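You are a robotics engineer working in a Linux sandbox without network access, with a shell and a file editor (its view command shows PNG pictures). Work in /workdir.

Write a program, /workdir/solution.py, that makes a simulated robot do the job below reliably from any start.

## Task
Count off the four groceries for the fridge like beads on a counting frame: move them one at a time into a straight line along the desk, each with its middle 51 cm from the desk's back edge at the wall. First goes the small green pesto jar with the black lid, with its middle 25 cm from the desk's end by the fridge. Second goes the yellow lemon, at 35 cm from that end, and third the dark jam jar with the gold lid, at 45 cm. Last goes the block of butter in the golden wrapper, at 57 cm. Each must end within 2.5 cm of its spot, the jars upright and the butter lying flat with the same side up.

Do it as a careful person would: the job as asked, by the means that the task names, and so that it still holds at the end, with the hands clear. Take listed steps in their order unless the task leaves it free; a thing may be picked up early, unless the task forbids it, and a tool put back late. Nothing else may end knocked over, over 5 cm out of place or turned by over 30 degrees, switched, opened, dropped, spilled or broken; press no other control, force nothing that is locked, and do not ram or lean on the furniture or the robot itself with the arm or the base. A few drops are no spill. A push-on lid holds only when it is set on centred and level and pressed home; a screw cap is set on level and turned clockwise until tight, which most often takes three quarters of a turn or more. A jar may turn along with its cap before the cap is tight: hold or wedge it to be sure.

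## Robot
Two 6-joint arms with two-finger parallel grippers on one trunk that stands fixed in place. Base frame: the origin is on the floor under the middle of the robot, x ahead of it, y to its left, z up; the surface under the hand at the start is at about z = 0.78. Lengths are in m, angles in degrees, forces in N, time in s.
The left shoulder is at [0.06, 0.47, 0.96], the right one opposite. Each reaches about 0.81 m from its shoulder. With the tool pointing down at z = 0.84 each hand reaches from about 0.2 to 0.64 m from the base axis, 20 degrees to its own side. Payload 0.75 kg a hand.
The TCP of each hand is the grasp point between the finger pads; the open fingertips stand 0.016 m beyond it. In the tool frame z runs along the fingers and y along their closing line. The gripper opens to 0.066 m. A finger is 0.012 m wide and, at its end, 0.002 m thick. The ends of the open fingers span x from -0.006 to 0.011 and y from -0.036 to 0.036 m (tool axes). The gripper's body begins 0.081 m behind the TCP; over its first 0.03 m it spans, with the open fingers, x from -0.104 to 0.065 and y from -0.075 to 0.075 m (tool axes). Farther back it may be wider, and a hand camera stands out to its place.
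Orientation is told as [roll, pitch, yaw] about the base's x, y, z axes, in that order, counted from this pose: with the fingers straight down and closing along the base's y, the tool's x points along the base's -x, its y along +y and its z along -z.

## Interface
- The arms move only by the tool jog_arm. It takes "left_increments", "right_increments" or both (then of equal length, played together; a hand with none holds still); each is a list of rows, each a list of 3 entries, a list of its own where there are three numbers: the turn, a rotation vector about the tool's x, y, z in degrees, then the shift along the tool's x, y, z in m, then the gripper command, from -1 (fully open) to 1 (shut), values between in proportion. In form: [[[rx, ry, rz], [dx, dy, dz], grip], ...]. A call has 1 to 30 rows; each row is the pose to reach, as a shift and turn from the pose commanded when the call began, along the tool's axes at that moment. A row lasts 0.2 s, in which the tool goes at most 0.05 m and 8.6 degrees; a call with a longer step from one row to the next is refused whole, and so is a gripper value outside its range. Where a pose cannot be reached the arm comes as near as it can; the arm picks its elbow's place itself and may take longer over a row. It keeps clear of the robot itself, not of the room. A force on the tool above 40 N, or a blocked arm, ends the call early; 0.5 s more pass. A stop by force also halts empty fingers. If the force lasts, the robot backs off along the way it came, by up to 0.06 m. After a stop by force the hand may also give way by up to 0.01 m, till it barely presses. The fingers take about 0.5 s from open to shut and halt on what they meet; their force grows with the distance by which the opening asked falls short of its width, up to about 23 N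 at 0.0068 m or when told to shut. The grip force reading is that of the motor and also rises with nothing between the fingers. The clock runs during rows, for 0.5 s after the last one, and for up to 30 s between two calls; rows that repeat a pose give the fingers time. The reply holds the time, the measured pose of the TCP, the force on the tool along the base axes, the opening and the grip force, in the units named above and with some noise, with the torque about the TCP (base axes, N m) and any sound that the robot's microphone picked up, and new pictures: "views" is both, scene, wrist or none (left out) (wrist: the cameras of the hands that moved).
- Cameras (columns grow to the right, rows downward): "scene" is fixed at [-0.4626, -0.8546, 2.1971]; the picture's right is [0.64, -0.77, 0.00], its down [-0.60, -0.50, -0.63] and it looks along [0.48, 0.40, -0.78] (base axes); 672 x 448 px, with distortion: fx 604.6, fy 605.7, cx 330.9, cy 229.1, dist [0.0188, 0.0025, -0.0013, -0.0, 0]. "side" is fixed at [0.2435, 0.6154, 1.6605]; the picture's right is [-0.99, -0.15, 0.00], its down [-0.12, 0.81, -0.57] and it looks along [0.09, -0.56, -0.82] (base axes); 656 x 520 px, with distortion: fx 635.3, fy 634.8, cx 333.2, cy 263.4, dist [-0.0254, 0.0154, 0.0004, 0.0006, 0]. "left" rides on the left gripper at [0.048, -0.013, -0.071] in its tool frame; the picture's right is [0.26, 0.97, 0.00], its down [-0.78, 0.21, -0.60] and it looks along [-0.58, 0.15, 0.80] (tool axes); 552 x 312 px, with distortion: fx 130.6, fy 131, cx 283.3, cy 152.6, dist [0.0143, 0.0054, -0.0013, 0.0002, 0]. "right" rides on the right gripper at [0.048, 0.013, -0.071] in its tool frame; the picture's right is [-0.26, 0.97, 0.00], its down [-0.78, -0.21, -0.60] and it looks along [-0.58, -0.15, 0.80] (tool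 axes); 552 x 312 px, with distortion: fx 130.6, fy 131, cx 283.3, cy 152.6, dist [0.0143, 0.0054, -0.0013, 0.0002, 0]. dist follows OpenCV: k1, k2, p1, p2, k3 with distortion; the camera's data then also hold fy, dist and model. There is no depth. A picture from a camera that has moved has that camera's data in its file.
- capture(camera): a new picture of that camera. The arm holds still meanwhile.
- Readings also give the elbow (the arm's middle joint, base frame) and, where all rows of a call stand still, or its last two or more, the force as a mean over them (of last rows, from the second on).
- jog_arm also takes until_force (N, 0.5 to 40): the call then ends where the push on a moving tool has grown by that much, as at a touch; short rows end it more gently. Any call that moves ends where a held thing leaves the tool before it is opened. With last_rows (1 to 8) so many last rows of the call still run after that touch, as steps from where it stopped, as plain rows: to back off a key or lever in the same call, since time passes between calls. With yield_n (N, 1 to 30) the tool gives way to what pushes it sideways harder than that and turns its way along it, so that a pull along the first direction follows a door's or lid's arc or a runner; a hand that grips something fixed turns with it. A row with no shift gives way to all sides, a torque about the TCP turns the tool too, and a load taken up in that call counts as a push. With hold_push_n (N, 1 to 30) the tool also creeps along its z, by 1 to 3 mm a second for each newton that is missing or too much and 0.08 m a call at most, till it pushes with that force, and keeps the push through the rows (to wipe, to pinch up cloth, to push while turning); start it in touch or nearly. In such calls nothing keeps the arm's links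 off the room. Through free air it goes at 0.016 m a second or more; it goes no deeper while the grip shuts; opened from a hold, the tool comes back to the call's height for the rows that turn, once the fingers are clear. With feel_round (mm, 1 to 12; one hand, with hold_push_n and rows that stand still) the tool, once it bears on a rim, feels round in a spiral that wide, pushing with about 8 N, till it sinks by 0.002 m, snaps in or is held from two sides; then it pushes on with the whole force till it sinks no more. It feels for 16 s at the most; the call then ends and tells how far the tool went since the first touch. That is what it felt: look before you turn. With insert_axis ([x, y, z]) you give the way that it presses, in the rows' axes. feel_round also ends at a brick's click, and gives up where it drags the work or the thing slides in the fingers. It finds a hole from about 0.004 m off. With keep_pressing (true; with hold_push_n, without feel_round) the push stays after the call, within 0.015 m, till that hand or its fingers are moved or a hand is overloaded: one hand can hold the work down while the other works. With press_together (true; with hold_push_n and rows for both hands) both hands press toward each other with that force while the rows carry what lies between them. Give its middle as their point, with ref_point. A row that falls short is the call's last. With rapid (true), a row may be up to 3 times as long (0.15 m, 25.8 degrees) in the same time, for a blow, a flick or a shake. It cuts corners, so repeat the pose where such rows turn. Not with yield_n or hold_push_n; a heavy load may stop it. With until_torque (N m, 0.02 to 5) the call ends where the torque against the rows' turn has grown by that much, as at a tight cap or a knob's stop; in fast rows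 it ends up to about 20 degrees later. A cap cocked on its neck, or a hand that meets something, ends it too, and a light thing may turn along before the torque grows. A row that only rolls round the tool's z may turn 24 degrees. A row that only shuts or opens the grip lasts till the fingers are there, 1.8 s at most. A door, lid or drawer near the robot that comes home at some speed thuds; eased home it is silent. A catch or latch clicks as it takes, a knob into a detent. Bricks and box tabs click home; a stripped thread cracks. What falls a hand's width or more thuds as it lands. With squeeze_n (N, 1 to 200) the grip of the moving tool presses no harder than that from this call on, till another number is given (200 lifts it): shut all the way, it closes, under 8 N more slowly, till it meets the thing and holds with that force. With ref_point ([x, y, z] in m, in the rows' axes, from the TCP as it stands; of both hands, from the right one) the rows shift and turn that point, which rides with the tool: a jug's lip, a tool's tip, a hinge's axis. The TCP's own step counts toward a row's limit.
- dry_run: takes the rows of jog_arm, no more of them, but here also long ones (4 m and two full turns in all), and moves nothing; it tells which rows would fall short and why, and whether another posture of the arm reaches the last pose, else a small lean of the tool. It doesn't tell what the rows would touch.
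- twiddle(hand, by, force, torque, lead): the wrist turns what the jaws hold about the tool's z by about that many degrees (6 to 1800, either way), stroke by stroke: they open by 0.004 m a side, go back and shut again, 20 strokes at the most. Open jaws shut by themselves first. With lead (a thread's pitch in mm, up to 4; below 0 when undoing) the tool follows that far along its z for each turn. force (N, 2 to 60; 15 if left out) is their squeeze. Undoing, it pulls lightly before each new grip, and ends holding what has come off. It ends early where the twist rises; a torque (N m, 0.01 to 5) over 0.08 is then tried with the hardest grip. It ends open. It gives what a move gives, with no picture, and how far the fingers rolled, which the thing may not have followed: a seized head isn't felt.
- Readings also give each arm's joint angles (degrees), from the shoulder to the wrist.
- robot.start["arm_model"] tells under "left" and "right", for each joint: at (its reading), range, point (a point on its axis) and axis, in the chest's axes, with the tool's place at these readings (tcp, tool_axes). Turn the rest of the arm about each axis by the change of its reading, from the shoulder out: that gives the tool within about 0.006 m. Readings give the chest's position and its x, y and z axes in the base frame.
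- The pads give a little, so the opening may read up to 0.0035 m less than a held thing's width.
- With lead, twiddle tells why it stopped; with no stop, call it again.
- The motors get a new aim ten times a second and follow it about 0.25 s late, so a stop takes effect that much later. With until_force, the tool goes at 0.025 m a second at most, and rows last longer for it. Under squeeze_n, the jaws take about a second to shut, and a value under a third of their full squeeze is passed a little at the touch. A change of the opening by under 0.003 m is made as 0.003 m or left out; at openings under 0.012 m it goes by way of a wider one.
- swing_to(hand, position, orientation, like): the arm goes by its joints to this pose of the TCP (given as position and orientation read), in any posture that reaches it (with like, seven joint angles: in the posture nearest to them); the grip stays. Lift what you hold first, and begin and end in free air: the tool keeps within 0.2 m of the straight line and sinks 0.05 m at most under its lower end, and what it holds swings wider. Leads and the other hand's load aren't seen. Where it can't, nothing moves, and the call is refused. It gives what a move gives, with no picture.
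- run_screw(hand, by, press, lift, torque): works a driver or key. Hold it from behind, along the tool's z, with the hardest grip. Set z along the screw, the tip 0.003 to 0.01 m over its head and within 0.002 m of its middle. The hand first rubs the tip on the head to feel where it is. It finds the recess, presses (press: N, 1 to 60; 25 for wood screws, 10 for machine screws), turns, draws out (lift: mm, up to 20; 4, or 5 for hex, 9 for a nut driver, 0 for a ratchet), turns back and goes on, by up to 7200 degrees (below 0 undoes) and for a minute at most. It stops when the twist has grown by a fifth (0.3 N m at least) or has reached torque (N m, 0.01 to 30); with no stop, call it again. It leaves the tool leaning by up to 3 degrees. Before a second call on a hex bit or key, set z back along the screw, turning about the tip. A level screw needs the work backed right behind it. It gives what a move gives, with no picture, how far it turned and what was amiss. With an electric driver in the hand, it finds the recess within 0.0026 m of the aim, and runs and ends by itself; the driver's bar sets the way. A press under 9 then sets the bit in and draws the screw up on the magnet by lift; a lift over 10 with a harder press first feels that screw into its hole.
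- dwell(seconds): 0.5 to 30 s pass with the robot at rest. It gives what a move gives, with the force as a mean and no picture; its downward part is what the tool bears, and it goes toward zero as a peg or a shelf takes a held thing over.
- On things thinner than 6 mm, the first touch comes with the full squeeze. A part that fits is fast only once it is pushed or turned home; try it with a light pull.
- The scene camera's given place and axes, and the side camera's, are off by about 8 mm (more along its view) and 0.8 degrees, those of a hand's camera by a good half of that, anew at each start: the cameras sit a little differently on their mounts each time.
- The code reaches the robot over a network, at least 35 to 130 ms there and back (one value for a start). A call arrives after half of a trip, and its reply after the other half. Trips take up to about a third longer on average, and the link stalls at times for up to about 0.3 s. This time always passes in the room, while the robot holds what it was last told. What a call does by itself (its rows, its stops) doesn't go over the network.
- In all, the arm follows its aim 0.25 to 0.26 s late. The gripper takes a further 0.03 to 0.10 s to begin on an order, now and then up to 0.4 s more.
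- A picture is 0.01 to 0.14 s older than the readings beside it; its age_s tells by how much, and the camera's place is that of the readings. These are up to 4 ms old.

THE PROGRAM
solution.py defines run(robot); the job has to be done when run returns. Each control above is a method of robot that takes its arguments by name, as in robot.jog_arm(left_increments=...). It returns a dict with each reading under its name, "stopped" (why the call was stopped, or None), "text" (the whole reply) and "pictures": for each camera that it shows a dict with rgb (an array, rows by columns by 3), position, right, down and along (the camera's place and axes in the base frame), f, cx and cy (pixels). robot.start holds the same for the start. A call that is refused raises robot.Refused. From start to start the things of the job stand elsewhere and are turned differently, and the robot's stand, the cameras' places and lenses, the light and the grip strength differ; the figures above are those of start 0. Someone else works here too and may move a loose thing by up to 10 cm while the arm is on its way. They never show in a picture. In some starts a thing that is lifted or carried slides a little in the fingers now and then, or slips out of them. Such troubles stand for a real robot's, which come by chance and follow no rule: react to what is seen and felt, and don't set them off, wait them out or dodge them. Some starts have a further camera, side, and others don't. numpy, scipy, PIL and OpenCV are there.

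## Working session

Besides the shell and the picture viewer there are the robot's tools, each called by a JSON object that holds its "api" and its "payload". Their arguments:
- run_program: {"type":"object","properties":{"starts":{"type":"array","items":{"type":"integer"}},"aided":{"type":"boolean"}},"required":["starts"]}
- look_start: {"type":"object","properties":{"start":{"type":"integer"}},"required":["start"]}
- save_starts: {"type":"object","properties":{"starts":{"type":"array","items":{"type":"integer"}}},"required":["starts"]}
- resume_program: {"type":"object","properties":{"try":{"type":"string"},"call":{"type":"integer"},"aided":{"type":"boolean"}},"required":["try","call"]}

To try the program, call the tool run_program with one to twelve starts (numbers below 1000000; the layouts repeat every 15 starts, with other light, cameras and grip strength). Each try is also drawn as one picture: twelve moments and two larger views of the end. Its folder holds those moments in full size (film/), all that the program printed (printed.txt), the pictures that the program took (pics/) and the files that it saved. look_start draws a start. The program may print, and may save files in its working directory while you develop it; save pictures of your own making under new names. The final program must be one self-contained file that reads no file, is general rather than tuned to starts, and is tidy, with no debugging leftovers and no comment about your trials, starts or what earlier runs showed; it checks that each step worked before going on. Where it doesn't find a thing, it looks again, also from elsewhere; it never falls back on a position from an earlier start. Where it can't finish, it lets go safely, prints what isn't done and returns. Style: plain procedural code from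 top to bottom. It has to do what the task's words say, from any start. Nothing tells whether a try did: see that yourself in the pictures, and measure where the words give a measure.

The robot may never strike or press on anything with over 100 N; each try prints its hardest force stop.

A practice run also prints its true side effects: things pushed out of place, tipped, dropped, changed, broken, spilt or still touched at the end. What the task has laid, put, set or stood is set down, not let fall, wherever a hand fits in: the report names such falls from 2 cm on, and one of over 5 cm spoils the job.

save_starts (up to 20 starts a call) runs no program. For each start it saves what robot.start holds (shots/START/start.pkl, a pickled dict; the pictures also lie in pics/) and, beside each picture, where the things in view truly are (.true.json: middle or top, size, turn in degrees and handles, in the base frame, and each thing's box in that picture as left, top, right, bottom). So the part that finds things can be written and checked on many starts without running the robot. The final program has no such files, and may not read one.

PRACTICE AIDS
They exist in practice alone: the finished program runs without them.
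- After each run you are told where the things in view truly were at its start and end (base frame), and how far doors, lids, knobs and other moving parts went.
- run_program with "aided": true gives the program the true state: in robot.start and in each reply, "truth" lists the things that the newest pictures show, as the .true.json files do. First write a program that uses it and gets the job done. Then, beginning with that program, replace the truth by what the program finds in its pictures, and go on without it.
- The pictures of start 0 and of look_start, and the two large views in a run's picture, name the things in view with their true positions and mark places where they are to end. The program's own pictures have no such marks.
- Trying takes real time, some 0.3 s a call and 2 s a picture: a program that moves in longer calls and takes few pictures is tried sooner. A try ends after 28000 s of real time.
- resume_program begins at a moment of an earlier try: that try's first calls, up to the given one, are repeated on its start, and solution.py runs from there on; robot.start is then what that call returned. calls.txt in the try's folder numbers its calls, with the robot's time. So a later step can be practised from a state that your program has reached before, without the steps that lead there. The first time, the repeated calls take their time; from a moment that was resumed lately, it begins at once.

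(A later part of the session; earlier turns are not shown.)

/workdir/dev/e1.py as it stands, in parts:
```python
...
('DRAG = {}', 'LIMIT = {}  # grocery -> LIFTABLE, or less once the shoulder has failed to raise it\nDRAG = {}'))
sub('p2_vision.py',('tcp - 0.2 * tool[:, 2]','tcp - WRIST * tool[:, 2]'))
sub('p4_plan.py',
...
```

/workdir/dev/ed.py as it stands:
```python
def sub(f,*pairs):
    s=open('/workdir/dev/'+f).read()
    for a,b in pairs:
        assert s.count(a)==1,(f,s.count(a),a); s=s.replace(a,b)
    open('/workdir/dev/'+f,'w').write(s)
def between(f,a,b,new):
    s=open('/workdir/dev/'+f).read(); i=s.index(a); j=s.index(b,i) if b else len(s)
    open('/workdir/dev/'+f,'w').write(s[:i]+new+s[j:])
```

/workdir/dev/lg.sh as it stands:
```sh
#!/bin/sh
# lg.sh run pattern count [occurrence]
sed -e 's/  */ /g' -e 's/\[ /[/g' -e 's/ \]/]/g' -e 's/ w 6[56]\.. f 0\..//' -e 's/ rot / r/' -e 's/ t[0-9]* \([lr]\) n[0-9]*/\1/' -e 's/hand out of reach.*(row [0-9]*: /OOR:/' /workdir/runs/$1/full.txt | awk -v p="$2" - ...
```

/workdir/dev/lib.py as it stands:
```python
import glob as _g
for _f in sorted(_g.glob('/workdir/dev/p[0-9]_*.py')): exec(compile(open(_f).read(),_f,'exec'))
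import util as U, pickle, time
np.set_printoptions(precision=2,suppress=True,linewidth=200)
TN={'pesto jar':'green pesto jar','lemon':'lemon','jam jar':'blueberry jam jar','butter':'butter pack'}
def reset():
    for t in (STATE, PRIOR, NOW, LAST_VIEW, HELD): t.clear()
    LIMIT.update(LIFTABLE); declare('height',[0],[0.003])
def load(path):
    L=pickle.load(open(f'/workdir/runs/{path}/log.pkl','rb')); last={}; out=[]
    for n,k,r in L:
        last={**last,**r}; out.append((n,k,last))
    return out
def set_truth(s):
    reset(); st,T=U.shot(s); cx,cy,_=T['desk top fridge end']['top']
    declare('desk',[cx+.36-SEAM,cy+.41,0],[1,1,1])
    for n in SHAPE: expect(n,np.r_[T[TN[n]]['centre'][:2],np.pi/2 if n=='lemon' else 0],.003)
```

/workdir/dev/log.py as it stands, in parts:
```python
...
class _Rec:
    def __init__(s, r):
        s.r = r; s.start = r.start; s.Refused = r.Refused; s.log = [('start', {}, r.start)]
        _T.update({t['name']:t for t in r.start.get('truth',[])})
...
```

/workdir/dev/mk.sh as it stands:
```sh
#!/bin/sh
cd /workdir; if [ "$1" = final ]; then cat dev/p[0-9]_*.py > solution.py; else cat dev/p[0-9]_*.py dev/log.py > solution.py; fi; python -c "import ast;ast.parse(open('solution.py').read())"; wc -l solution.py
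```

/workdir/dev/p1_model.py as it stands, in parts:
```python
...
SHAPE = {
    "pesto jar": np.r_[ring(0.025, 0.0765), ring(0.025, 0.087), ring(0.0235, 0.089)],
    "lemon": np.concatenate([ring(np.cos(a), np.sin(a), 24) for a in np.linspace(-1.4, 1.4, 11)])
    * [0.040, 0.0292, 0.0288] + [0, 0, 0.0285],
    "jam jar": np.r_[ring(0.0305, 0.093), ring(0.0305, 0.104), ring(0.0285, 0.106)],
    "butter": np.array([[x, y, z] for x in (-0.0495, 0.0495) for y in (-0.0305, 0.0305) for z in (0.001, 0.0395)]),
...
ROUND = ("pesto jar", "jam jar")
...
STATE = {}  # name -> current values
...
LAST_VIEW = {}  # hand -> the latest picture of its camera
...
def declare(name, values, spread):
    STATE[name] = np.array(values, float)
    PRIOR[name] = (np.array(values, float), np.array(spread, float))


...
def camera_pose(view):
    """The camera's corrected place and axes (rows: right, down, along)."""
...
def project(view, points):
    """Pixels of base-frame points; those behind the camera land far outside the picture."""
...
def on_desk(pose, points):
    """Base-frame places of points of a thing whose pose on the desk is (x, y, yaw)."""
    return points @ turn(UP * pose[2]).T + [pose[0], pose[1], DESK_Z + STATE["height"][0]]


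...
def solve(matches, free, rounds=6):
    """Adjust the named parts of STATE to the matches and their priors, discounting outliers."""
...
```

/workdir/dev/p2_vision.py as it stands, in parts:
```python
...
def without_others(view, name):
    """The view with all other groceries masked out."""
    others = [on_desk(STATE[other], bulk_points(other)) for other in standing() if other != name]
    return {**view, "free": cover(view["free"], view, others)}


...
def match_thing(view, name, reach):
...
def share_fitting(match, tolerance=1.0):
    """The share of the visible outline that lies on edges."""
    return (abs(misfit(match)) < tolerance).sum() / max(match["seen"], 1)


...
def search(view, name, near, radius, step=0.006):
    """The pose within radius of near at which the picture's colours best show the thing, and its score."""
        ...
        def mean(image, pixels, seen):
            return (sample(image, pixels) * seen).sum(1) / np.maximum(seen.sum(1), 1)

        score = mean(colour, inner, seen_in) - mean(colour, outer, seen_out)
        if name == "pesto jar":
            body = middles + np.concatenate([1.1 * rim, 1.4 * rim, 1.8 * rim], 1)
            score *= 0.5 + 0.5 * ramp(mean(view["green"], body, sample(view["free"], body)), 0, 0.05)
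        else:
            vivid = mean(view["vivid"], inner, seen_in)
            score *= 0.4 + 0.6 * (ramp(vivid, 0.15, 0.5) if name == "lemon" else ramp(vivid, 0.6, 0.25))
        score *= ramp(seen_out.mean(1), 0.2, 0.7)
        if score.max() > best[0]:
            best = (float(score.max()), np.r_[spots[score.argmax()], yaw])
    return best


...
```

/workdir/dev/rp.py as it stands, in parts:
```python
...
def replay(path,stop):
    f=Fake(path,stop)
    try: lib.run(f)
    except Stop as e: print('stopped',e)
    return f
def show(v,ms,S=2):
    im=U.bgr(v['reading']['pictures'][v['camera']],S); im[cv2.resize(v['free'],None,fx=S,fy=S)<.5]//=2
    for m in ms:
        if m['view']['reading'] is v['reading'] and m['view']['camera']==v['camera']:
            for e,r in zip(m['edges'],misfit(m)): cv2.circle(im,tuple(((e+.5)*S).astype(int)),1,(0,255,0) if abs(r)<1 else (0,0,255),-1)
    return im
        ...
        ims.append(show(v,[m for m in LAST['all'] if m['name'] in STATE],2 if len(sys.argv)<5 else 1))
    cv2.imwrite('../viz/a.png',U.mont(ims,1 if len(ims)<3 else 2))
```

View /workdir/viz/a.png

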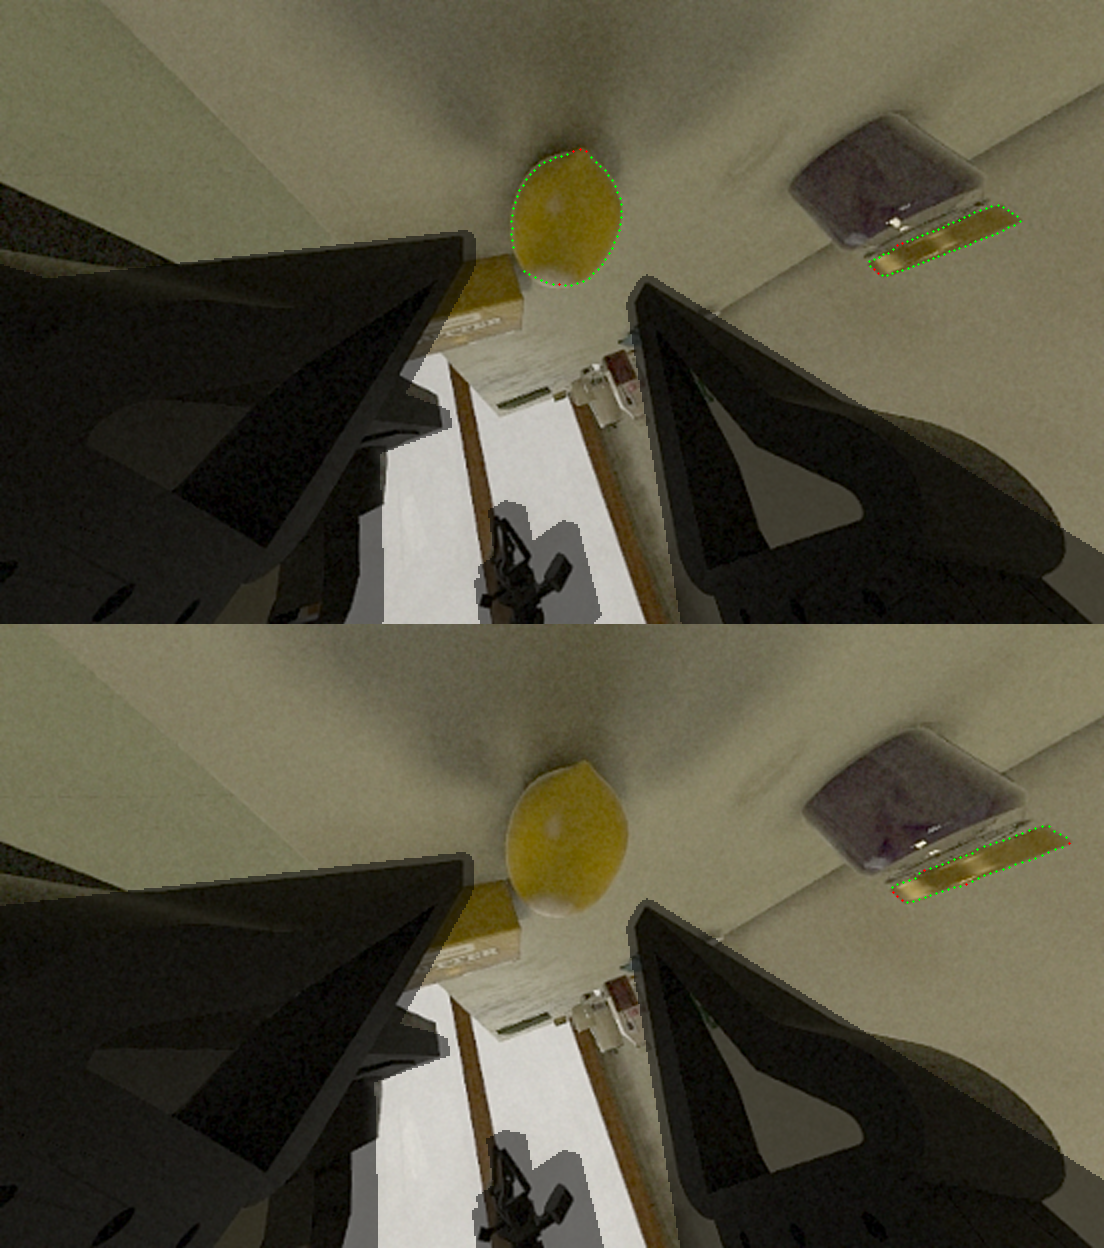

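```bash
cd /workdir/dev; python - <<'E'
from ed import *
sub('p2_vision.py',('''        else:
            vivid = mean''','''        elif radius > 0.1:  # a wide search has to tell the lemon from the golden things
            vivid = mean'''))
sub('log.py',("s.start = r.start;","s.start = {**r.start,'pictures':{k:v for k,v in r.start['pictures'].items() if k!='side' or not NOSIDE}};"),("[('start', {}, r.start)]","[('start', {}, s.start)]"),("_T={}\n","_T={}\nNOSIDE=True\n"))
E
python rp.py 013_start13 84 2>&1 | cut -c1-300; ./mk.sh
```

```text
stopped (85, 'jog_arm')
[('jam jar', None, 60, np.int64(60), 0.95, np.float64(-0.35), True), ('lemon', None, 54, np.int64(56), 0.96, np.float64(-0.08), True)]
1122 solution.py
```

{"api": "run_program", "payload": {"starts": [2,5,6,7,9,12,14], "aided": true}}

```text
start 2: the program ran to its end; ended at 296 s after 266 calls; force stops 0; side effects: none; picture: runs/014_start2/film.png
truly, at the start (base frame, m): green pesto jar middle [0.367, -0.125, 0.823], turned -74.0 degrees; desk top fridge end top [0.54, -0.09, 0.78], turned -90.0 degrees; lemon middle [0.232, -0.156, 0.808]; blueberry jam jar middle [0.501, -0.238, 0.831], turned 145.0 degrees; butter pack middle [0.267, -0.318, 0.8], turned 0.0 degrees; lid middle [0.367, -0.125, 0.863], turned -74.0 degrees; lid middle [0.501, -0.238, 0.879], turned 145.0 degrees; wide desk drawer middle [0.402, -0.076, 0.67], slid to 0.0 (shut 0.0, open 0.34); blue rag middle [0.593, -0.621, 0.804], its own corners [[0.584, -0.584, 0.783], [0.534, -0.686, 0.783], [0.665, -0.665, 0.786], [0.567, -0.513, 0.783]], 31% lying open
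truly, at the end (base frame, m): green pesto jar middle [0.391, 0.074, 0.823], turned -59.0 degrees; desk top fridge end top [0.54, -0.09, 0.78], turned -90.0 degrees; lemon middle [0.389, -0.026, 0.808]; blueberry jam jar middle [0.385, -0.123, 0.831], turned 159.0 degrees; butter pack middle [0.388, -0.246, 0.8], turned 0.0 degrees; lid middle [0.58, -0.85, 0.978], turned -82.0 degrees; lid middle [0.391, 0.074, 0.863], turned -59.0 degrees; top desk drawer middle [0.406, -0.669, 0.672], slid to 0.0 (shut 0.0, open 0.34); plum drink bottle middle [0.58, -0.85, 0.881], turned -82.0 degrees; blue rag middle [0.593, -0.621, 0.804], its own corners [[0.584, -0.584, 0.783], [0.534, -0.686, 0.783], [0.665, -0.665, 0.786], [0.567, -0.513, 0.783]], 31% lying open
truly, parts that move: wide desk drawer slides from 0 (shut) to 340 (open) mm: 0 at the start, 0 to 0 on the way, 0 at the end; top desk drawer slides from 0 (shut) to 340 (open) mm: 0 at the start, 0 to 0 on the way, 0 at the end
Done: pesto jar, 0.5 cm from its spot.
Done: lemon, 0.4 cm from its spot.
Done: jam jar, 0.4 cm from its spot.
Done: butter, 0.1 cm from its spot.
cpu 9

start 5: the program ran to its end; ended at 309 s after 293 calls; force stops 0; side effects: none; picture: runs/014_start5/film.png
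truly, at the start (base frame, m): green pesto jar middle [0.321, 0.029, 0.823], turned 52.0 degrees; desk top fridge end top [0.59, 0.01, 0.78], turned -90.0 degrees; lemon middle [0.359, -0.165, 0.808]; blueberry jam jar middle [0.456, -0.094, 0.831], turned -65.0 degrees; butter pack middle [0.377, -0.316, 0.8], turned 0.0 degrees; lid middle [0.321, 0.029, 0.863], turned 52.0 degrees; lid middle [0.456, -0.094, 0.879], turned -65.0 degrees; wide desk drawer middle [0.452, 0.024, 0.67], slid to 0.0 (shut 0.0, open 0.34)
truly, at the end (base frame, m): green pesto jar middle [0.441, 0.165, 0.823], turned 67.0 degrees; desk top fridge end top [0.59, 0.01, 0.78], turned -90.0 degrees; lemon middle [0.439, 0.071, 0.808]; blueberry jam jar middle [0.441, -0.03, 0.831], turned -65.0 degrees; butter pack middle [0.451, -0.15, 0.8], turned 29.0 degrees; lid middle [0.441, 0.165, 0.863], turned 67.0 degrees; lid middle [0.63, -0.75, 0.978], turned -82.0 degrees; plum drink bottle middle [0.63, -0.75, 0.881], turned -82.0 degrees; short glass middle [0.58, -0.86, 0.816], turned -65.0 degrees
truly, parts that move: wide desk drawer slides from 0 (shut) to 340 (open) mm: 0 at the start, 0 to 0 on the way, 0 at the end; top desk drawer slides from 0 (shut) to 340 (open) mm: 0 at the start, 0 to 0 on the way, 0 at the end; middle desk drawer slides from 0 (shut) to 340 (open) mm: 0 at the start, 0 to 0 on the way, 0 at the end
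== line_up ['right', 'butter'] False
Done: pesto jar, 0.7 cm from its spot.
Done: lemon, 0.2 cm from its spot.
Done: jam jar, 0.1 cm from its spot.
Done: butter, 0.7 cm from its spot.
cpu 10

start 6: the program ran to its end; ended at 291 s after 267 calls; force stops 0; side effects: none; picture: runs/014_start6/film.png
truly, at the start (base frame, m): green pesto jar middle [0.274, 0.035, 0.823], turned 45.0 degrees; desk top fridge end top [0.54, 0.01, 0.78], turned -90.0 degrees; lemon middle [0.242, -0.122, 0.808]; blueberry jam jar middle [0.481, -0.181, 0.831], turned 128.0 degrees; butter pack middle [0.267, -0.352, 0.8], turned 0.0 degrees; lid middle [0.274, 0.035, 0.863], turned 45.0 degrees; lid middle [0.481, -0.181, 0.879], turned 128.0 degrees; wide desk drawer middle [0.402, 0.024, 0.67], slid to 0.0 (shut 0.0, open 0.34); blue rag middle [0.593, -0.521, 0.804], its own corners [[0.584, -0.484, 0.783], [0.534, -0.586, 0.783], [0.665, -0.565, 0.786], [0.567, -0.413, 0.783]], 31% lying open; top desk drawer middle [0.406, -0.569, 0.672], slid to 0.0 (shut 0.0, open 0.34); lid middle [0.58, -0.75, 0.978], turned -82.0 degrees
truly, at the end (base frame, m): green pesto jar middle [0.399, 0.173, 0.823], turned 59.0 degrees; desk top fridge end top [0.54, 0.01, 0.78], turned -90.0 degrees; lemon middle [0.396, 0.07, 0.808]; blueberry jam jar middle [0.389, -0.032, 0.831], turned 127.0 degrees; butter pack middle [0.398, -0.147, 0.8], turned 44.0 degrees; lid middle [0.399, 0.173, 0.863], turned 59.0 degrees; lid middle [0.58, -0.75, 0.978], turned -82.0 degrees; plum drink bottle middle [0.58, -0.75, 0.881], turned -82.0 degrees; short glass middle [0.53, -0.86, 0.816], turned -65.0 degrees; top desk drawer middle [0.406, -0.569, 0.672], slid to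 0.0 (shut 0.0, open 0.34); green rag middle [0.321, -1.051, 0.787], its own corners [[0.214, -0.979, 0.783], [0.217, -0.994, 0.79], [0.393, -0.96, 0.79], [0.393, -0.957, 0.783]], 53% lying open
truly, parts that move: wide desk drawer slides from 0 (shut) to 340 (open) mm: 0 at the start, 0 to 0 on the way, 0 at the end; top desk drawer slides from 0 (shut) to 340 (open) mm: 0 at the start, 0 to 0 on the way, 0 at the end
Done: pesto jar, 0.7 cm from its spot.
Done: lemon, 0.4 cm from its spot.
Done: jam jar, 0.4 cm from its spot.
Done: butter, 0.4 cm from its spot.
cpu 9

start 7: the program ran to its end; ended at 245 s after 238 calls; force stops 0; side effects: none; picture: runs/014_start7/film.png
truly, at the start (base frame, m): green pesto jar middle [0.318, 0.058, 0.823], turned 3.0 degrees; desk top fridge end top [0.54, -0.09, 0.78], turned -90.0 degrees; lemon middle [0.352, -0.167, 0.808]; blueberry jam jar middle [0.454, -0.27, 0.831], turned 103.0 degrees; butter pack middle [0.32, -0.351, 0.8], turned 0.0 degrees; lid middle [0.318, 0.058, 0.863], turned 3.0 degrees; lid middle [0.454, -0.27, 0.879], turned 103.0 degrees; blue rag middle [0.593, -0.621, 0.804], its own corners [[0.584, -0.584, 0.783], [0.534, -0.686, 0.783], [0.665, -0.665, 0.786], [0.567, -0.513, 0.783]], 31% lying open
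truly, at the end (base frame, m): green pesto jar middle [0.393, 0.076, 0.823], turned 4.0 degrees; desk top fridge end top [0.54, -0.09, 0.78], turned -90.0 degrees; lemon middle [0.393, -0.026, 0.808]; blueberry jam jar middle [0.391, -0.129, 0.831], turned 119.0 degrees; butter pack middle [0.393, -0.245, 0.8], turned 28.0 degrees; lid middle [0.58, -0.85, 0.978], turned -82.0 degrees; top desk drawer middle [0.406, -0.669, 0.672], slid to 0.0 (shut 0.0, open 0.34); plum drink bottle middle [0.58, -0.85, 0.881], turned -82.0 degrees; lid middle [0.393, 0.076, 0.863], turned 4.0 degrees; blue rag middle [0.593, -0.621, 0.804], its own corners [[0.584, -0.584, 0.783], [0.534, -0.686, 0.783], [0.665, -0.665, 0.786], [0.567, -0.513, 0.783]], 31% lying open
truly, parts that move: top desk drawer slides from 0 (shut) to 340 (open) mm: 0 at the start, 0 to 0 on the way, 0 at the end
Done: pesto jar, 0.5 cm from its spot.
Done: lemon, 0.3 cm from its spot.
Done: jam jar, 0.3 cm from its spot.
Done: butter, 0.2 cm from its spot.
cpu 9

start 9: the program ran to its end; ended at 280 s after 266 calls; force stops 0; side effects: none; picture: runs/014_start9/film.png
truly, at the start (base frame, m): green pesto jar middle [0.327, -0.02, 0.823], turned -5.0 degrees; desk top fridge end top [0.54, -0.04, 0.78], turned -90.0 degrees; lemon middle [0.33, -0.131, 0.808]; blueberry jam jar middle [0.478, -0.086, 0.831], turned 91.0 degrees; butter pack middle [0.301, -0.289, 0.8], turned 0.0 degrees; lid middle [0.327, -0.02, 0.863], turned -5.0 degrees; lid middle [0.478, -0.086, 0.879], turned 91.0 degrees; blue rag middle [0.593, -0.571, 0.804], its own corners [[0.584, -0.534, 0.783], [0.534, -0.636, 0.783], [0.665, -0.615, 0.786], [0.567, -0.463, 0.783]], 31% lying open
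truly, at the end (base frame, m): green pesto jar middle [0.395, 0.12, 0.823], turned -20.0 degrees; desk top fridge end top [0.54, -0.04, 0.78], turned -90.0 degrees; lemon middle [0.399, 0.022, 0.808]; blueberry jam jar middle [0.395, -0.079, 0.831], turned 91.0 degrees; butter pack middle [0.394, -0.199, 0.8], turned 15.0 degrees; lid middle [0.58, -0.8, 0.978], turned -82.0 degrees; lid middle [0.395, 0.12, 0.863], turned -20.0 degrees; plum drink bottle middle [0.58, -0.8, 0.881], turned -82.0 degrees; top desk drawer middle [0.406, -0.619, 0.672], slid to 0.0 (shut 0.0, open 0.34); short glass middle [0.53, -0.91, 0.816], turned -65.0 degrees; blue rag middle [0.593, -0.571, 0.804], its own corners [[0.584, -0.534, 0.783], [0.534, -0.636, 0.783], [0.665, -0.615, 0.786], [0.567, -0.463, 0.783]], 31% lying open
truly, parts that move: top desk drawer slides from 0 (shut) to 340 (open) mm: 0 at the start, 0 to 0 on the way, 0 at the end
== line_up ['left', 'pesto jar'] False
Done: pesto jar, 0.2 cm from its spot.
Done: lemon, 0.5 cm from its spot.
Done: jam jar, 0.3 cm from its spot.
Done: butter, 0.1 cm from its spot.
cpu 12

start 12: the program ran to its end; ended at 339 s after 323 calls; force stops 0; side effects: none; picture: runs/014_start12/film.png
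truly, at the start (base frame, m): green pesto jar middle [0.372, 0.163, 0.823], turned -27.0 degrees; desk top fridge end top [0.59, 0.01, 0.78], turned -90.0 degrees; lemon middle [0.307, -0.025, 0.808]; blueberry jam jar middle [0.426, -0.11, 0.831], turned 121.0 degrees; butter pack middle [0.355, -0.293, 0.8], turned 0.0 degrees; lid middle [0.372, 0.163, 0.863], turned -27.0 degrees; lid middle [0.426, -0.11, 0.879], turned 121.0 degrees; wide desk drawer middle [0.452, 0.024, 0.67], slid to 0.0 (shut 0.0, open 0.34)
truly, at the end (base frame, m): green pesto jar middle [0.444, 0.174, 0.823], turned -27.0 degrees; desk top fridge end top [0.59, 0.01, 0.78], turned -90.0 degrees; lemon middle [0.441, 0.072, 0.808]; blueberry jam jar middle [0.447, -0.024, 0.831], turned 149.0 degrees; butter pack middle [0.444, -0.144, 0.8], turned 30.0 degrees; lid middle [0.444, 0.174, 0.863], turned -27.0 degrees; lid middle [0.63, -0.75, 0.978], turned -82.0 degrees; plum drink bottle middle [0.63, -0.75, 0.881], turned -82.0 degrees; short glass middle [0.58, -0.86, 0.816], turned -65.0 degrees
truly, parts that move: wide desk drawer slides from 0 (shut) to 340 (open) mm: 0 at the start, 0 to 0 on the way, 0 at the end; top desk drawer slides from 0 (shut) to 340 (open) mm: 0 at the start, 0 to 0 on the way, 0 at the end
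  [159] t165 r n2 cmd [-0.8  0.  12. ] got [-1.4  2.9 22.6] ..stopped in row 2 (right hand): the held thing left the tool; the commanded pose is now the
== creep ['right'] stopped
== carry ['right', 'jam jar'] False
  [253] t265 r n2 cmd [ 8.5  9.  -9.7] got [ 1.3  3.2 -1.6] ..stopped in row 1 (right hand): the held thing left the tool; the commanded pose is now the
== carry ['right', 'butter'] False
Done: pesto jar, 0.2 cm from its spot.
Done: lemon, 0.2 cm from its spot.
Done: jam jar, 0.6 cm from its spot.
Done: butter, 0.2 cm from its spot.
cpu 13

start 14: the program ran to its end; ended at 284 s after 269 calls; force stops 0; side effects: none; picture: runs/014_start14/film.png
truly, at the start (base frame, m): green pesto jar middle [0.292, 0.063, 0.823], turned 44.0 degrees; desk top fridge end top [0.54, 0.01, 0.78], turned -90.0 degrees; lemon middle [0.282, -0.06, 0.808]; blueberry jam jar middle [0.484, -0.162, 0.831], turned 70.0 degrees; butter pack middle [0.249, -0.32, 0.8], turned 0.0 degrees; lid middle [0.292, 0.063, 0.863], turned 44.0 degrees; lid middle [0.484, -0.162, 0.879], turned 69.0 degrees; blue rag middle [0.593, -0.521, 0.804], its own corners [[0.584, -0.484, 0.783], [0.534, -0.586, 0.783], [0.665, -0.565, 0.786], [0.567, -0.412, 0.783]], 31% lying open; wide desk drawer middle [0.402, 0.024, 0.67], slid to 0.0 (shut 0.0, open 0.34)
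truly, at the end (base frame, m): green pesto jar middle [0.396, 0.17, 0.823], turned 58.0 degrees; desk top fridge end top [0.54, 0.01, 0.78], turned -90.0 degrees; lemon middle [0.397, 0.068, 0.808]; blueberry jam jar middle [0.394, -0.032, 0.831], turned 85.0 degrees; butter pack middle [0.399, -0.148, 0.8], turned 43.0 degrees; lid middle [0.396, 0.17, 0.863], turned 58.0 degrees; lid middle [0.58, -0.75, 0.978], turned -82.0 degrees; plum drink bottle middle [0.58, -0.75, 0.881], turned -82.0 degrees; short glass middle [0.53, -0.86, 0.816], turned -65.0 degrees; top desk drawer middle [0.406, -0.569, 0.672], slid to 0.0 (shut 0.0, open 0.34)
truly, parts that move: wide desk drawer slides from 0 (shut) to 340 (open) mm: 0 at the start, 0 to 0 on the way, 0 at the end; top desk drawer slides from 0 (shut) to 340 (open) mm: 0 at the start, 0 to 0 on the way, 0 at the end
Done: pesto jar, 0.2 cm from its spot.
Done: lemon, 0.2 cm from its spot.
Done: jam jar, 0.4 cm from its spot.
Done: butter, 0.3 cm from its spot.
cpu 9
```

```bash
cd /workdir; for a in "014_start5 butter" "014_start9 pesto"; do set -- $a; W=230 dev/lg.sh $1 "PLAN $2" 200 | sed '/line_up.*False/q' | sed 's/pes\[.*\(but\[\)/\1/' | tail -8; done;  W=330 dev/lg.sh 014_start9 "PLAN pesto" 200 | grep -m3 "LOOK"; echo; W=170 dev/lg.sh 014_start12 "== take.*jam" 16;  W=170 dev/lg.sh 014_start12 "== take.*butter" 16
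```

```text
PLAN butter ('right', array([-0.1, 0. , -20.]), array([446.7, -151.8]), 30)
 [215]r cmd [112.6 379.9 -88.1] got [110. 373. -92.5] at [345.3 -327.3 952.5] r27.6 F [-10.4 -8.3 -2.5] 
 [216]r cmd [2.6 6.9 -63.2] got [8.4 10.5 -57.9] at [353.7 -316.8 894.6] r1.2 F [3.6 0.7 7.5] 
 LOOK ['right'] ['but'] [0.9 -0.7 2.7][-0.9 -0.8 1.9] but[379.9 -320.9 -0.6]e[3. -5.]
 [218]r cmd [5.4 -3.2 -33.6] got [4.8 -2. -33.8] at [358.5 -318.8 860.8] r0.5 F [1.8 1.8 7.4] 
 LOOK ['right'] ['but'] [0.8 -0.6 3.][-0.8 -0.7 1.9] but[428.3 -352.5 -0.7]e[1. -5.]
== line_up ['right', 'butter'] False
PLAN pesto jar ('left', array([-60., 0., -15.]), array([397.7, 121.9]), 15)
 [16]l cmd [16.7 -416.8 -99.3] got [16.2 -412.7 -97.1] at [318.8 4.6 957.6] r52.7 F [-7.9 17.2 -3.9] 
 LOOK ['left'] ['jam', 'lem', 'pes'] [2.6 4. 0.8][0.3 1.2 1.3] but[302.7 -289. -0.3]e[2. 0.]
 [18]l cmd [1.5 -16.7 -39.6] got [3.9 -18.4 -35.9] at [322.7 -13.8 921.7] r2.2 F [0.6 -1.7 4.9] 
 LOOK ['left'] ['jam', 'lem'] [2.3 4.1 0.8][0.2 1.2 1.3] but[302.7 -289. -0.3]e[2. 0.]
== line_up ['left', 'pesto jar'] False
 LOOK ['left'] ['jam', 'lem', 'pes'] [2.6 4. 0.8][0.3 1.2 1.3] pes[329.1 -18.9]e[2. 1.] lem[332.9 -130.4 -95.1]e[3. 1.] jam[482.7 -84.3]e[5. 2.] but[302.7 -289. -0.3]e[2. 0.]
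 LOOK ['left'] ['jam', 'lem'] [2.3 4.1 0.8][0.2 1.2 1.3] pes[329.1 -18.9]e[2. 1.] lem[332.6 -129.9 -94.4]e[3. 1.] jam[482.9 -84.4]e[5. 2.] but[302.7 -289. -0.3]e[2. 0.]
 LOOK ['left', 'scene'] ['jam', 'lem', 'but', 'pes'] [3.9 4.2 -0.2][0.2 1.1 0.9] pes[330. -18.1]e[3. 2.] lem[333.2 -129.9 -93.]e[3. 1.] jam[482.3 -84.3]e[4. 2.] but[302.6 -289. 0.]e[2. 0.]

== take ['right', 'jam jar'] True
 [154]r cmd [0.7 0.7 7.2] got [0.1 0.3 0.2] at [427.4 -109.5 886.3] r0.8 F [1.4 1.6 -0.7] w 58.8 f 24.4 T[426. -110. 832.] tilt 0
 [155]r cmd [0.7 0.7 7.2] got [-0.1 -0.4 -0.2] at [427.3 -109.9 886.1] r0.8 F [-3.2 -4. -8.] w 58.8 f 24.5 T[426. -110. 832.] tilt 0
 [156]r cmd [0.7 0.7 7.2] got [-0.3 0.3 0.3] at [427. -109.6 886.4] r0.8 F [4.4 4.8 -10.6] w 58.8 f 24.6 T[426. -110. 832.] tilt 0
 [157]r cmd [0.7 0.7 7.2] got [0.6 0.1 1.] at [427.6 -109.5 887.4] r0.8 F [9.9 9.2 -11.2] w 58.8 f 24.9 T[427. -109. 833.] tilt 0
 [158]r cmd [0.7 0.7 7.2] got [0.6 -0.8 6.1] at [428.2 -110.3 893.5] r0.8 F [5.4 2.9 -14.4] w 58.8 f 24.6 T[428. -110. 839.] tilt 0
== start_rising ['right'] True
PATH 5 0.03
 [159]r cmd [-0.8 0. 12.] got [-1.4 2.9 22.6] at [426.8 -107.4 916.1] r1.2 F [1.5 2.3 0.6] w 0.0 f 20.0 stopped in row 2 (right hand): the held thing left the tool; the c
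== creep ['right'] stopped
== carry ['right', 'jam jar'] False
 [160]r cmd [0. 0. 0.] got [0. 0. 0.] at [426.8 -107.4 916.1] r0.0 F [1.1 1.9 1.] w 0.0 f 19.5 T[428. -110. 831.] tilt 0
 [161]r cmd [0. 0. 0.] got [0. 0. -0.1] at [426.8 -107.4 916.] r0.0 F [0.5 1.5 0.8] 
 [162]r cmd [0.4 0.4 7.2] got [0. -0.1 0.] at [426.8 -107.5 916.] r0.8 F [3.5 4.7 -3.5] 
 [163]r cmd [0.4 0.4 7.2] got [1. 0.1 3.6] at [427.8 -107.4 919.6] r0.8 F [9.1 8.6 -3.6] 
== start_rising ['right'] True
== take ['right', 'butter'] True
 [247]r cmd [1.6 1.4 4.8] got [1.3 0.2 0.8] at [358. -293.8 807.1] r0.8 F [0.8 -0.2 -2.1] w 60.5 f 9.1 T[357. -293. 801.] tilt 0
 [248]r cmd [1.6 1.3 4.8] got [-0.5 0. -0.3] at [357.5 -293.8 806.8] r0.8 F [6. 4.5 -8.6] w 60.5 f 9.6 T[356. -293. 800.] tilt 0
 [249]r cmd [1.6 1.3 4.8] got [2.1 1.8 3.8] at [359.6 -292. 810.6] r0.8 F [6.8 5.7 -8.5] w 60.5 f 9.2 T[358. -291. 804.] tilt 1
== start_rising ['right'] True
PATH 9 0.03
 [250]r cmd [-2.6 -1.4 12.] got [-2.4 -1.2 12.3] at [357.2 -293.2 822.9] r0.4 F [5.6 3.7 -11.1] w 60.5 f 9.4 T[356. -293. 817.] tilt 1
 [251]r cmd [-0.9 -0.5 12.] got [-1.8 -1.4 10.8] at [355.4 -294.6 833.7] r0.1 F [4.3 1.8 -11.2] w 60.5 f 9.1 T[354. -294. 827.] tilt 1
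 [252]r cmd [7.6 20.6 2.] got [9.1 21.6 11.7] at [364.5 -273. 845.4] r1.9 F [-7.7 -9.9 2.7] w 57.0 f 0.1 T[364. -272. 800.] tilt 0
 [253]r cmd [8.5 9. -9.7] got [1.3 3.2 -1.6] at [365.8 -269.8 843.8] r2.2 F [0.4 -1.2 0.1] w 28.7 f 0.1 stopped in row 1 (right hand): the held thing left the tool; the c
== carry ['right', 'butter'] False
 [254]r cmd [0. 0. 0.] got [-0.1 0.4 0.] at [365.7 -269.4 843.8] r0.0 F [-0.4 -0.7 -1.4] w 0.0 f 19.3 T[364. -272. 800.] tilt 0
 [255]r cmd [0. 0. 0.] got [-0.2 0. -0.1] at [365.5 -269.4 843.7] r0.0 F [-0.4 -1.8 -0.3] 
 [256]r cmd [1.2 1.1 5.1] got [0.5 0. 0.3] at [366. -269.4 844.] r0.8 F [6.7 5.5 -5.6] 
 [257]r cmd [1.2 1.1 5.1] got [1.2 0.3 3.7] at [367.2 -269.1 847.7] r0.8 F [7.3 6.2 -5.2] 
== start_rising ['right'] True
```

View /workdir/runs/014_start12/film.png

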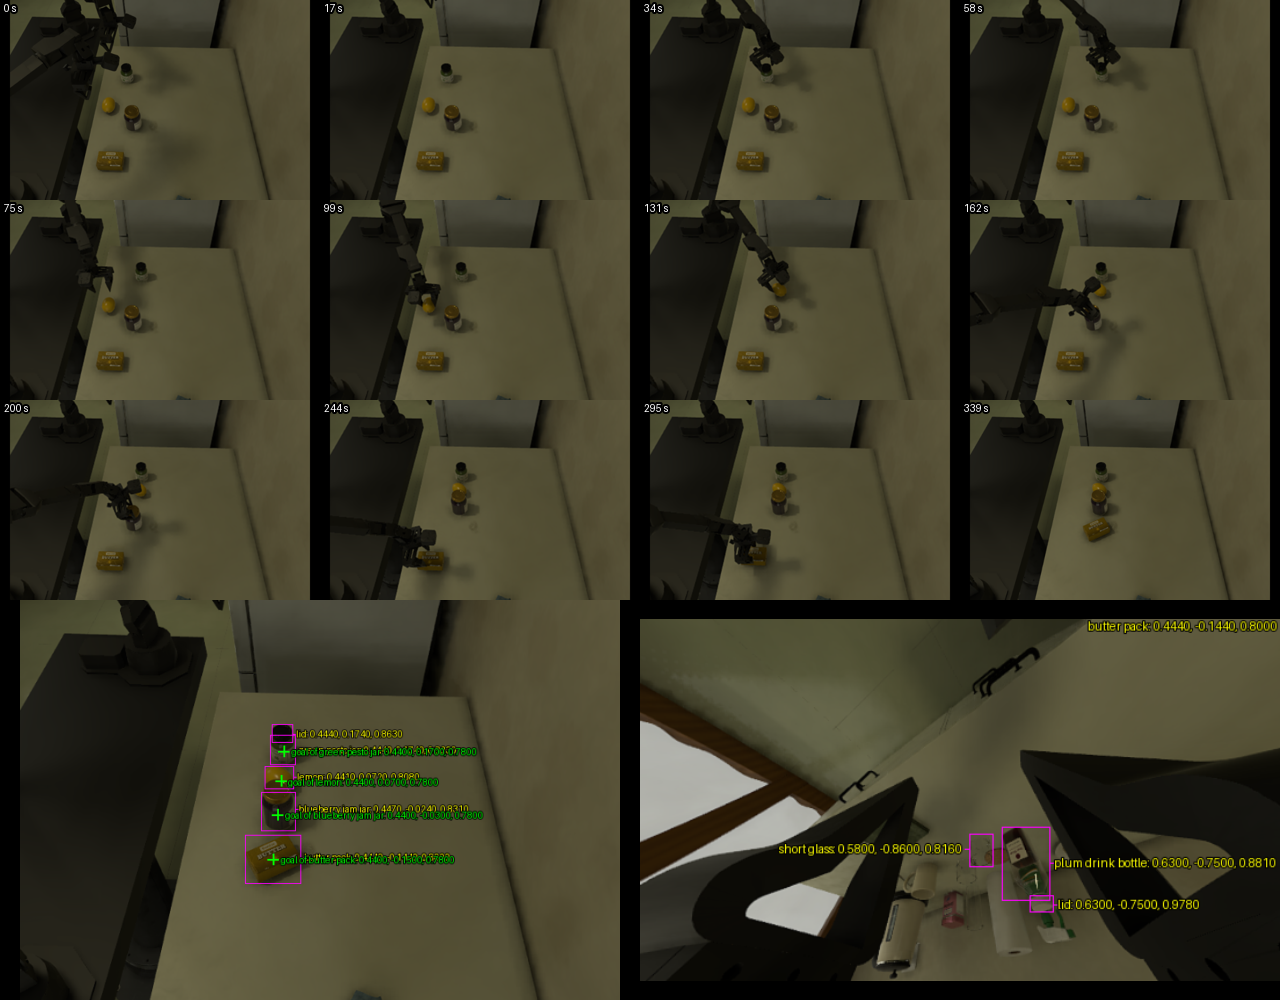

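```bash
cd /workdir/dev; cat > d1.py <<'E'
from rp import *
import sys
f=replay(sys.argv[1],int(sys.argv[2])); name=sys.argv[3]; c=f.L[int(sys.argv[2])][1]['camera']; v=lib.without_others(LAST_VIEW[c],name)
s,p=lib.search(v,name,STATE[name],.04,.005); print('search',s,p,STATE[name])
size=0.03*v['f'][0]/np.linalg.norm(on_desk(p,SHAPE[name]).mean(0)-camera_pose(v)[0]); print(size)
lib.declare(name,p,[.02,.02,.001 if name in ROUND else .5]); ims=[]
for r in [max(2.0, round(share * size)) for share in (0.4, 0.3, 0.2, 0.12, 0.05)]:
    m=lib.match_thing(v,name,r); lib.solve([m],[name,v['error']],3); print(r,len(m['points']),m['seen'],lib.share_fitting(m,max(1,size/30)),STATE[name]*1e3)
ch={'pesto jar':'black'}.get(name,'yellow'); cx,cy=project(v,on_desk(p,SHAPE[name])).mean(0).astype(int); S=4; x0,y0=max(cx-70,0)*S,max(cy-60,0)*S
a=show(v,[m],S)[y0:y0+120*S,x0:x0+140*S]; b=cv2.cvtColor((cv2.resize(v[ch],None,fx=S,fy=S)*255).astype(np.uint8),cv2.COLOR_GRAY2BGR)[y0:y0+120*S,x0:x0+140*S]
cv2.imwrite('../viz/a.png',np.hstack([a,b]))
E
python d1.py 014_start9 19 "pesto jar"
```

```text
stopped (20, 'jog_arm')
search 0.9557299613952637 [ 0.33 -0.02  0.  ] [ 0.33 -0.02  0.  ]
29.751694008090535
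12 50 50 0.34 [327.85 -18.73   0.  ]
9 50 50 0.36 [327.93 -18.5    0.  ]
6 50 50 0.36 [327.72 -18.17   0.  ]
4 50 50 0.44 [327.53 -17.96   0.  ]
2.0 47 50 0.48 [327.56 -18.12   0.  ]
```

View /workdir/viz/a.png

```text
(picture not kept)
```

```bash
cd /workdir/dev; cat > sd.py <<'E'
import re,sys,glob,numpy as np
REST={'pesto':823,'lemon':808,'jam':831,'butter':800}
for f in sorted(sum([glob.glob(f'/workdir/runs/{p}*/full.txt') for p in sys.argv[1:]],[])):
    L=open(f).read().split('\n'); out=[]
    for i,l in enumerate(L):
        m=re.match(r"== carry \['(\w+)', '(\w+).*True",l)
        if not m: continue
        rows=[]
        for k in L[i+1:]:
            if k.startswith('== set_down'): break
            a=re.search(r'F \[(.*?)\].*T\[(.*?)\] tilt (\S+)',k)
            if a: rows.append((float(a[1].split()[2]),float(a[2].split()[2])-REST[m[2]],a[3]))
        j=max(k for k in range(i) if L[k].startswith('PLAN')); drag=6
        for k in range(j,i):
            if L[k].startswith('== line_up'): break
            if L[k].startswith(' LOOK') and not L[k+1].startswith('=='): drag=max(drag,float(re.search(r'F \[(.*?)\]',L[k-1])[1].split()[2]))
        air=max(F for F,z,_ in rows if z>2.5)
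        out.append('%s D%.0f air%.0f end F%.0f z%d t%s'%(m[2][:3],drag,air,rows[-1][0],rows[-1][1],rows[-1][2]))
    print(f.split('/')[3],' | '.join(out))
E
python sd.py 013 014
```

```text
013_start0 pes D6 air2 end F11 z0 t1 | lem D7 air5 end F9 z-1 tNone | jam D6 air4 end F12 z1 t0 | but D9 air4 end F14 z0 t0
013_start10 pes D6 air3 end F9 z0 t1 | lem D7 air6 end F10 z-1 tNone | jam D6 air2 end F11 z1 t0 | but D8 air5 end F10 z0 t0
013_start13 pes D6 air5 end F10 z0 t1 | lem D6 air5 end F10 z-1 tNone | jam D6 air2 end F10 z1 t1 | but D8 air4 end F11 z0 t0
013_start8 pes D7 air3 end F10 z0 t0 | lem D7 air5 end F9 z0 tNone | jam D6 air2 end F12 z1 t0 | but D8 air4 end F14 z0 t0
014_start12 pes D6 air3 end F12 z0 t0 | lem D6 air5 end F10 z-1 tNone | jam D6 air2 end F11 z1 t1 | but D7 air4 end F12 z0 t0
014_start14 pes D7 air5 end F16 z1 t2 | lem D6 air4 end F9 z-1 tNone | jam D6 air2 end F9 z1 t0 | but D9 air4 end F12 z0 t0
014_start2 pes D6 air5 end F10 z0 t0 | lem D7 air5 end F9 z-1 tNone | jam D7 air2 end F10 z1 t1 | but D8 air5 end F12 z0 t0
014_start5 pes D6 air4 end F12 z1 t1 | lem D8 air5 end F11 z-1 tNone | jam D6 air2 end F10 z1 t0 | but D7 air4 end F10 z0 t0
014_start6 pes D7 air4 end F9 z0 t1 | lem D7 air4 end F12 z-1 tNone | jam D6 air1 end F9 z1 t1 | but D7 air3 end F13 z0 t0
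014_start7 pes D6 air4 end F10 z0 t1 | lem D6 air5 end F9 z-1 tNone | jam D6 air1 end F13 z1 t1 | but D7 air4 end F11 z0 t0
014_start9 pes D6 air4 end F9 z0 t1 | lem D8 air5 end F10 z-1 tNone | jam D6 air2 end F9 z1 t1 | but D8 air5 end F10 z0 t0
```

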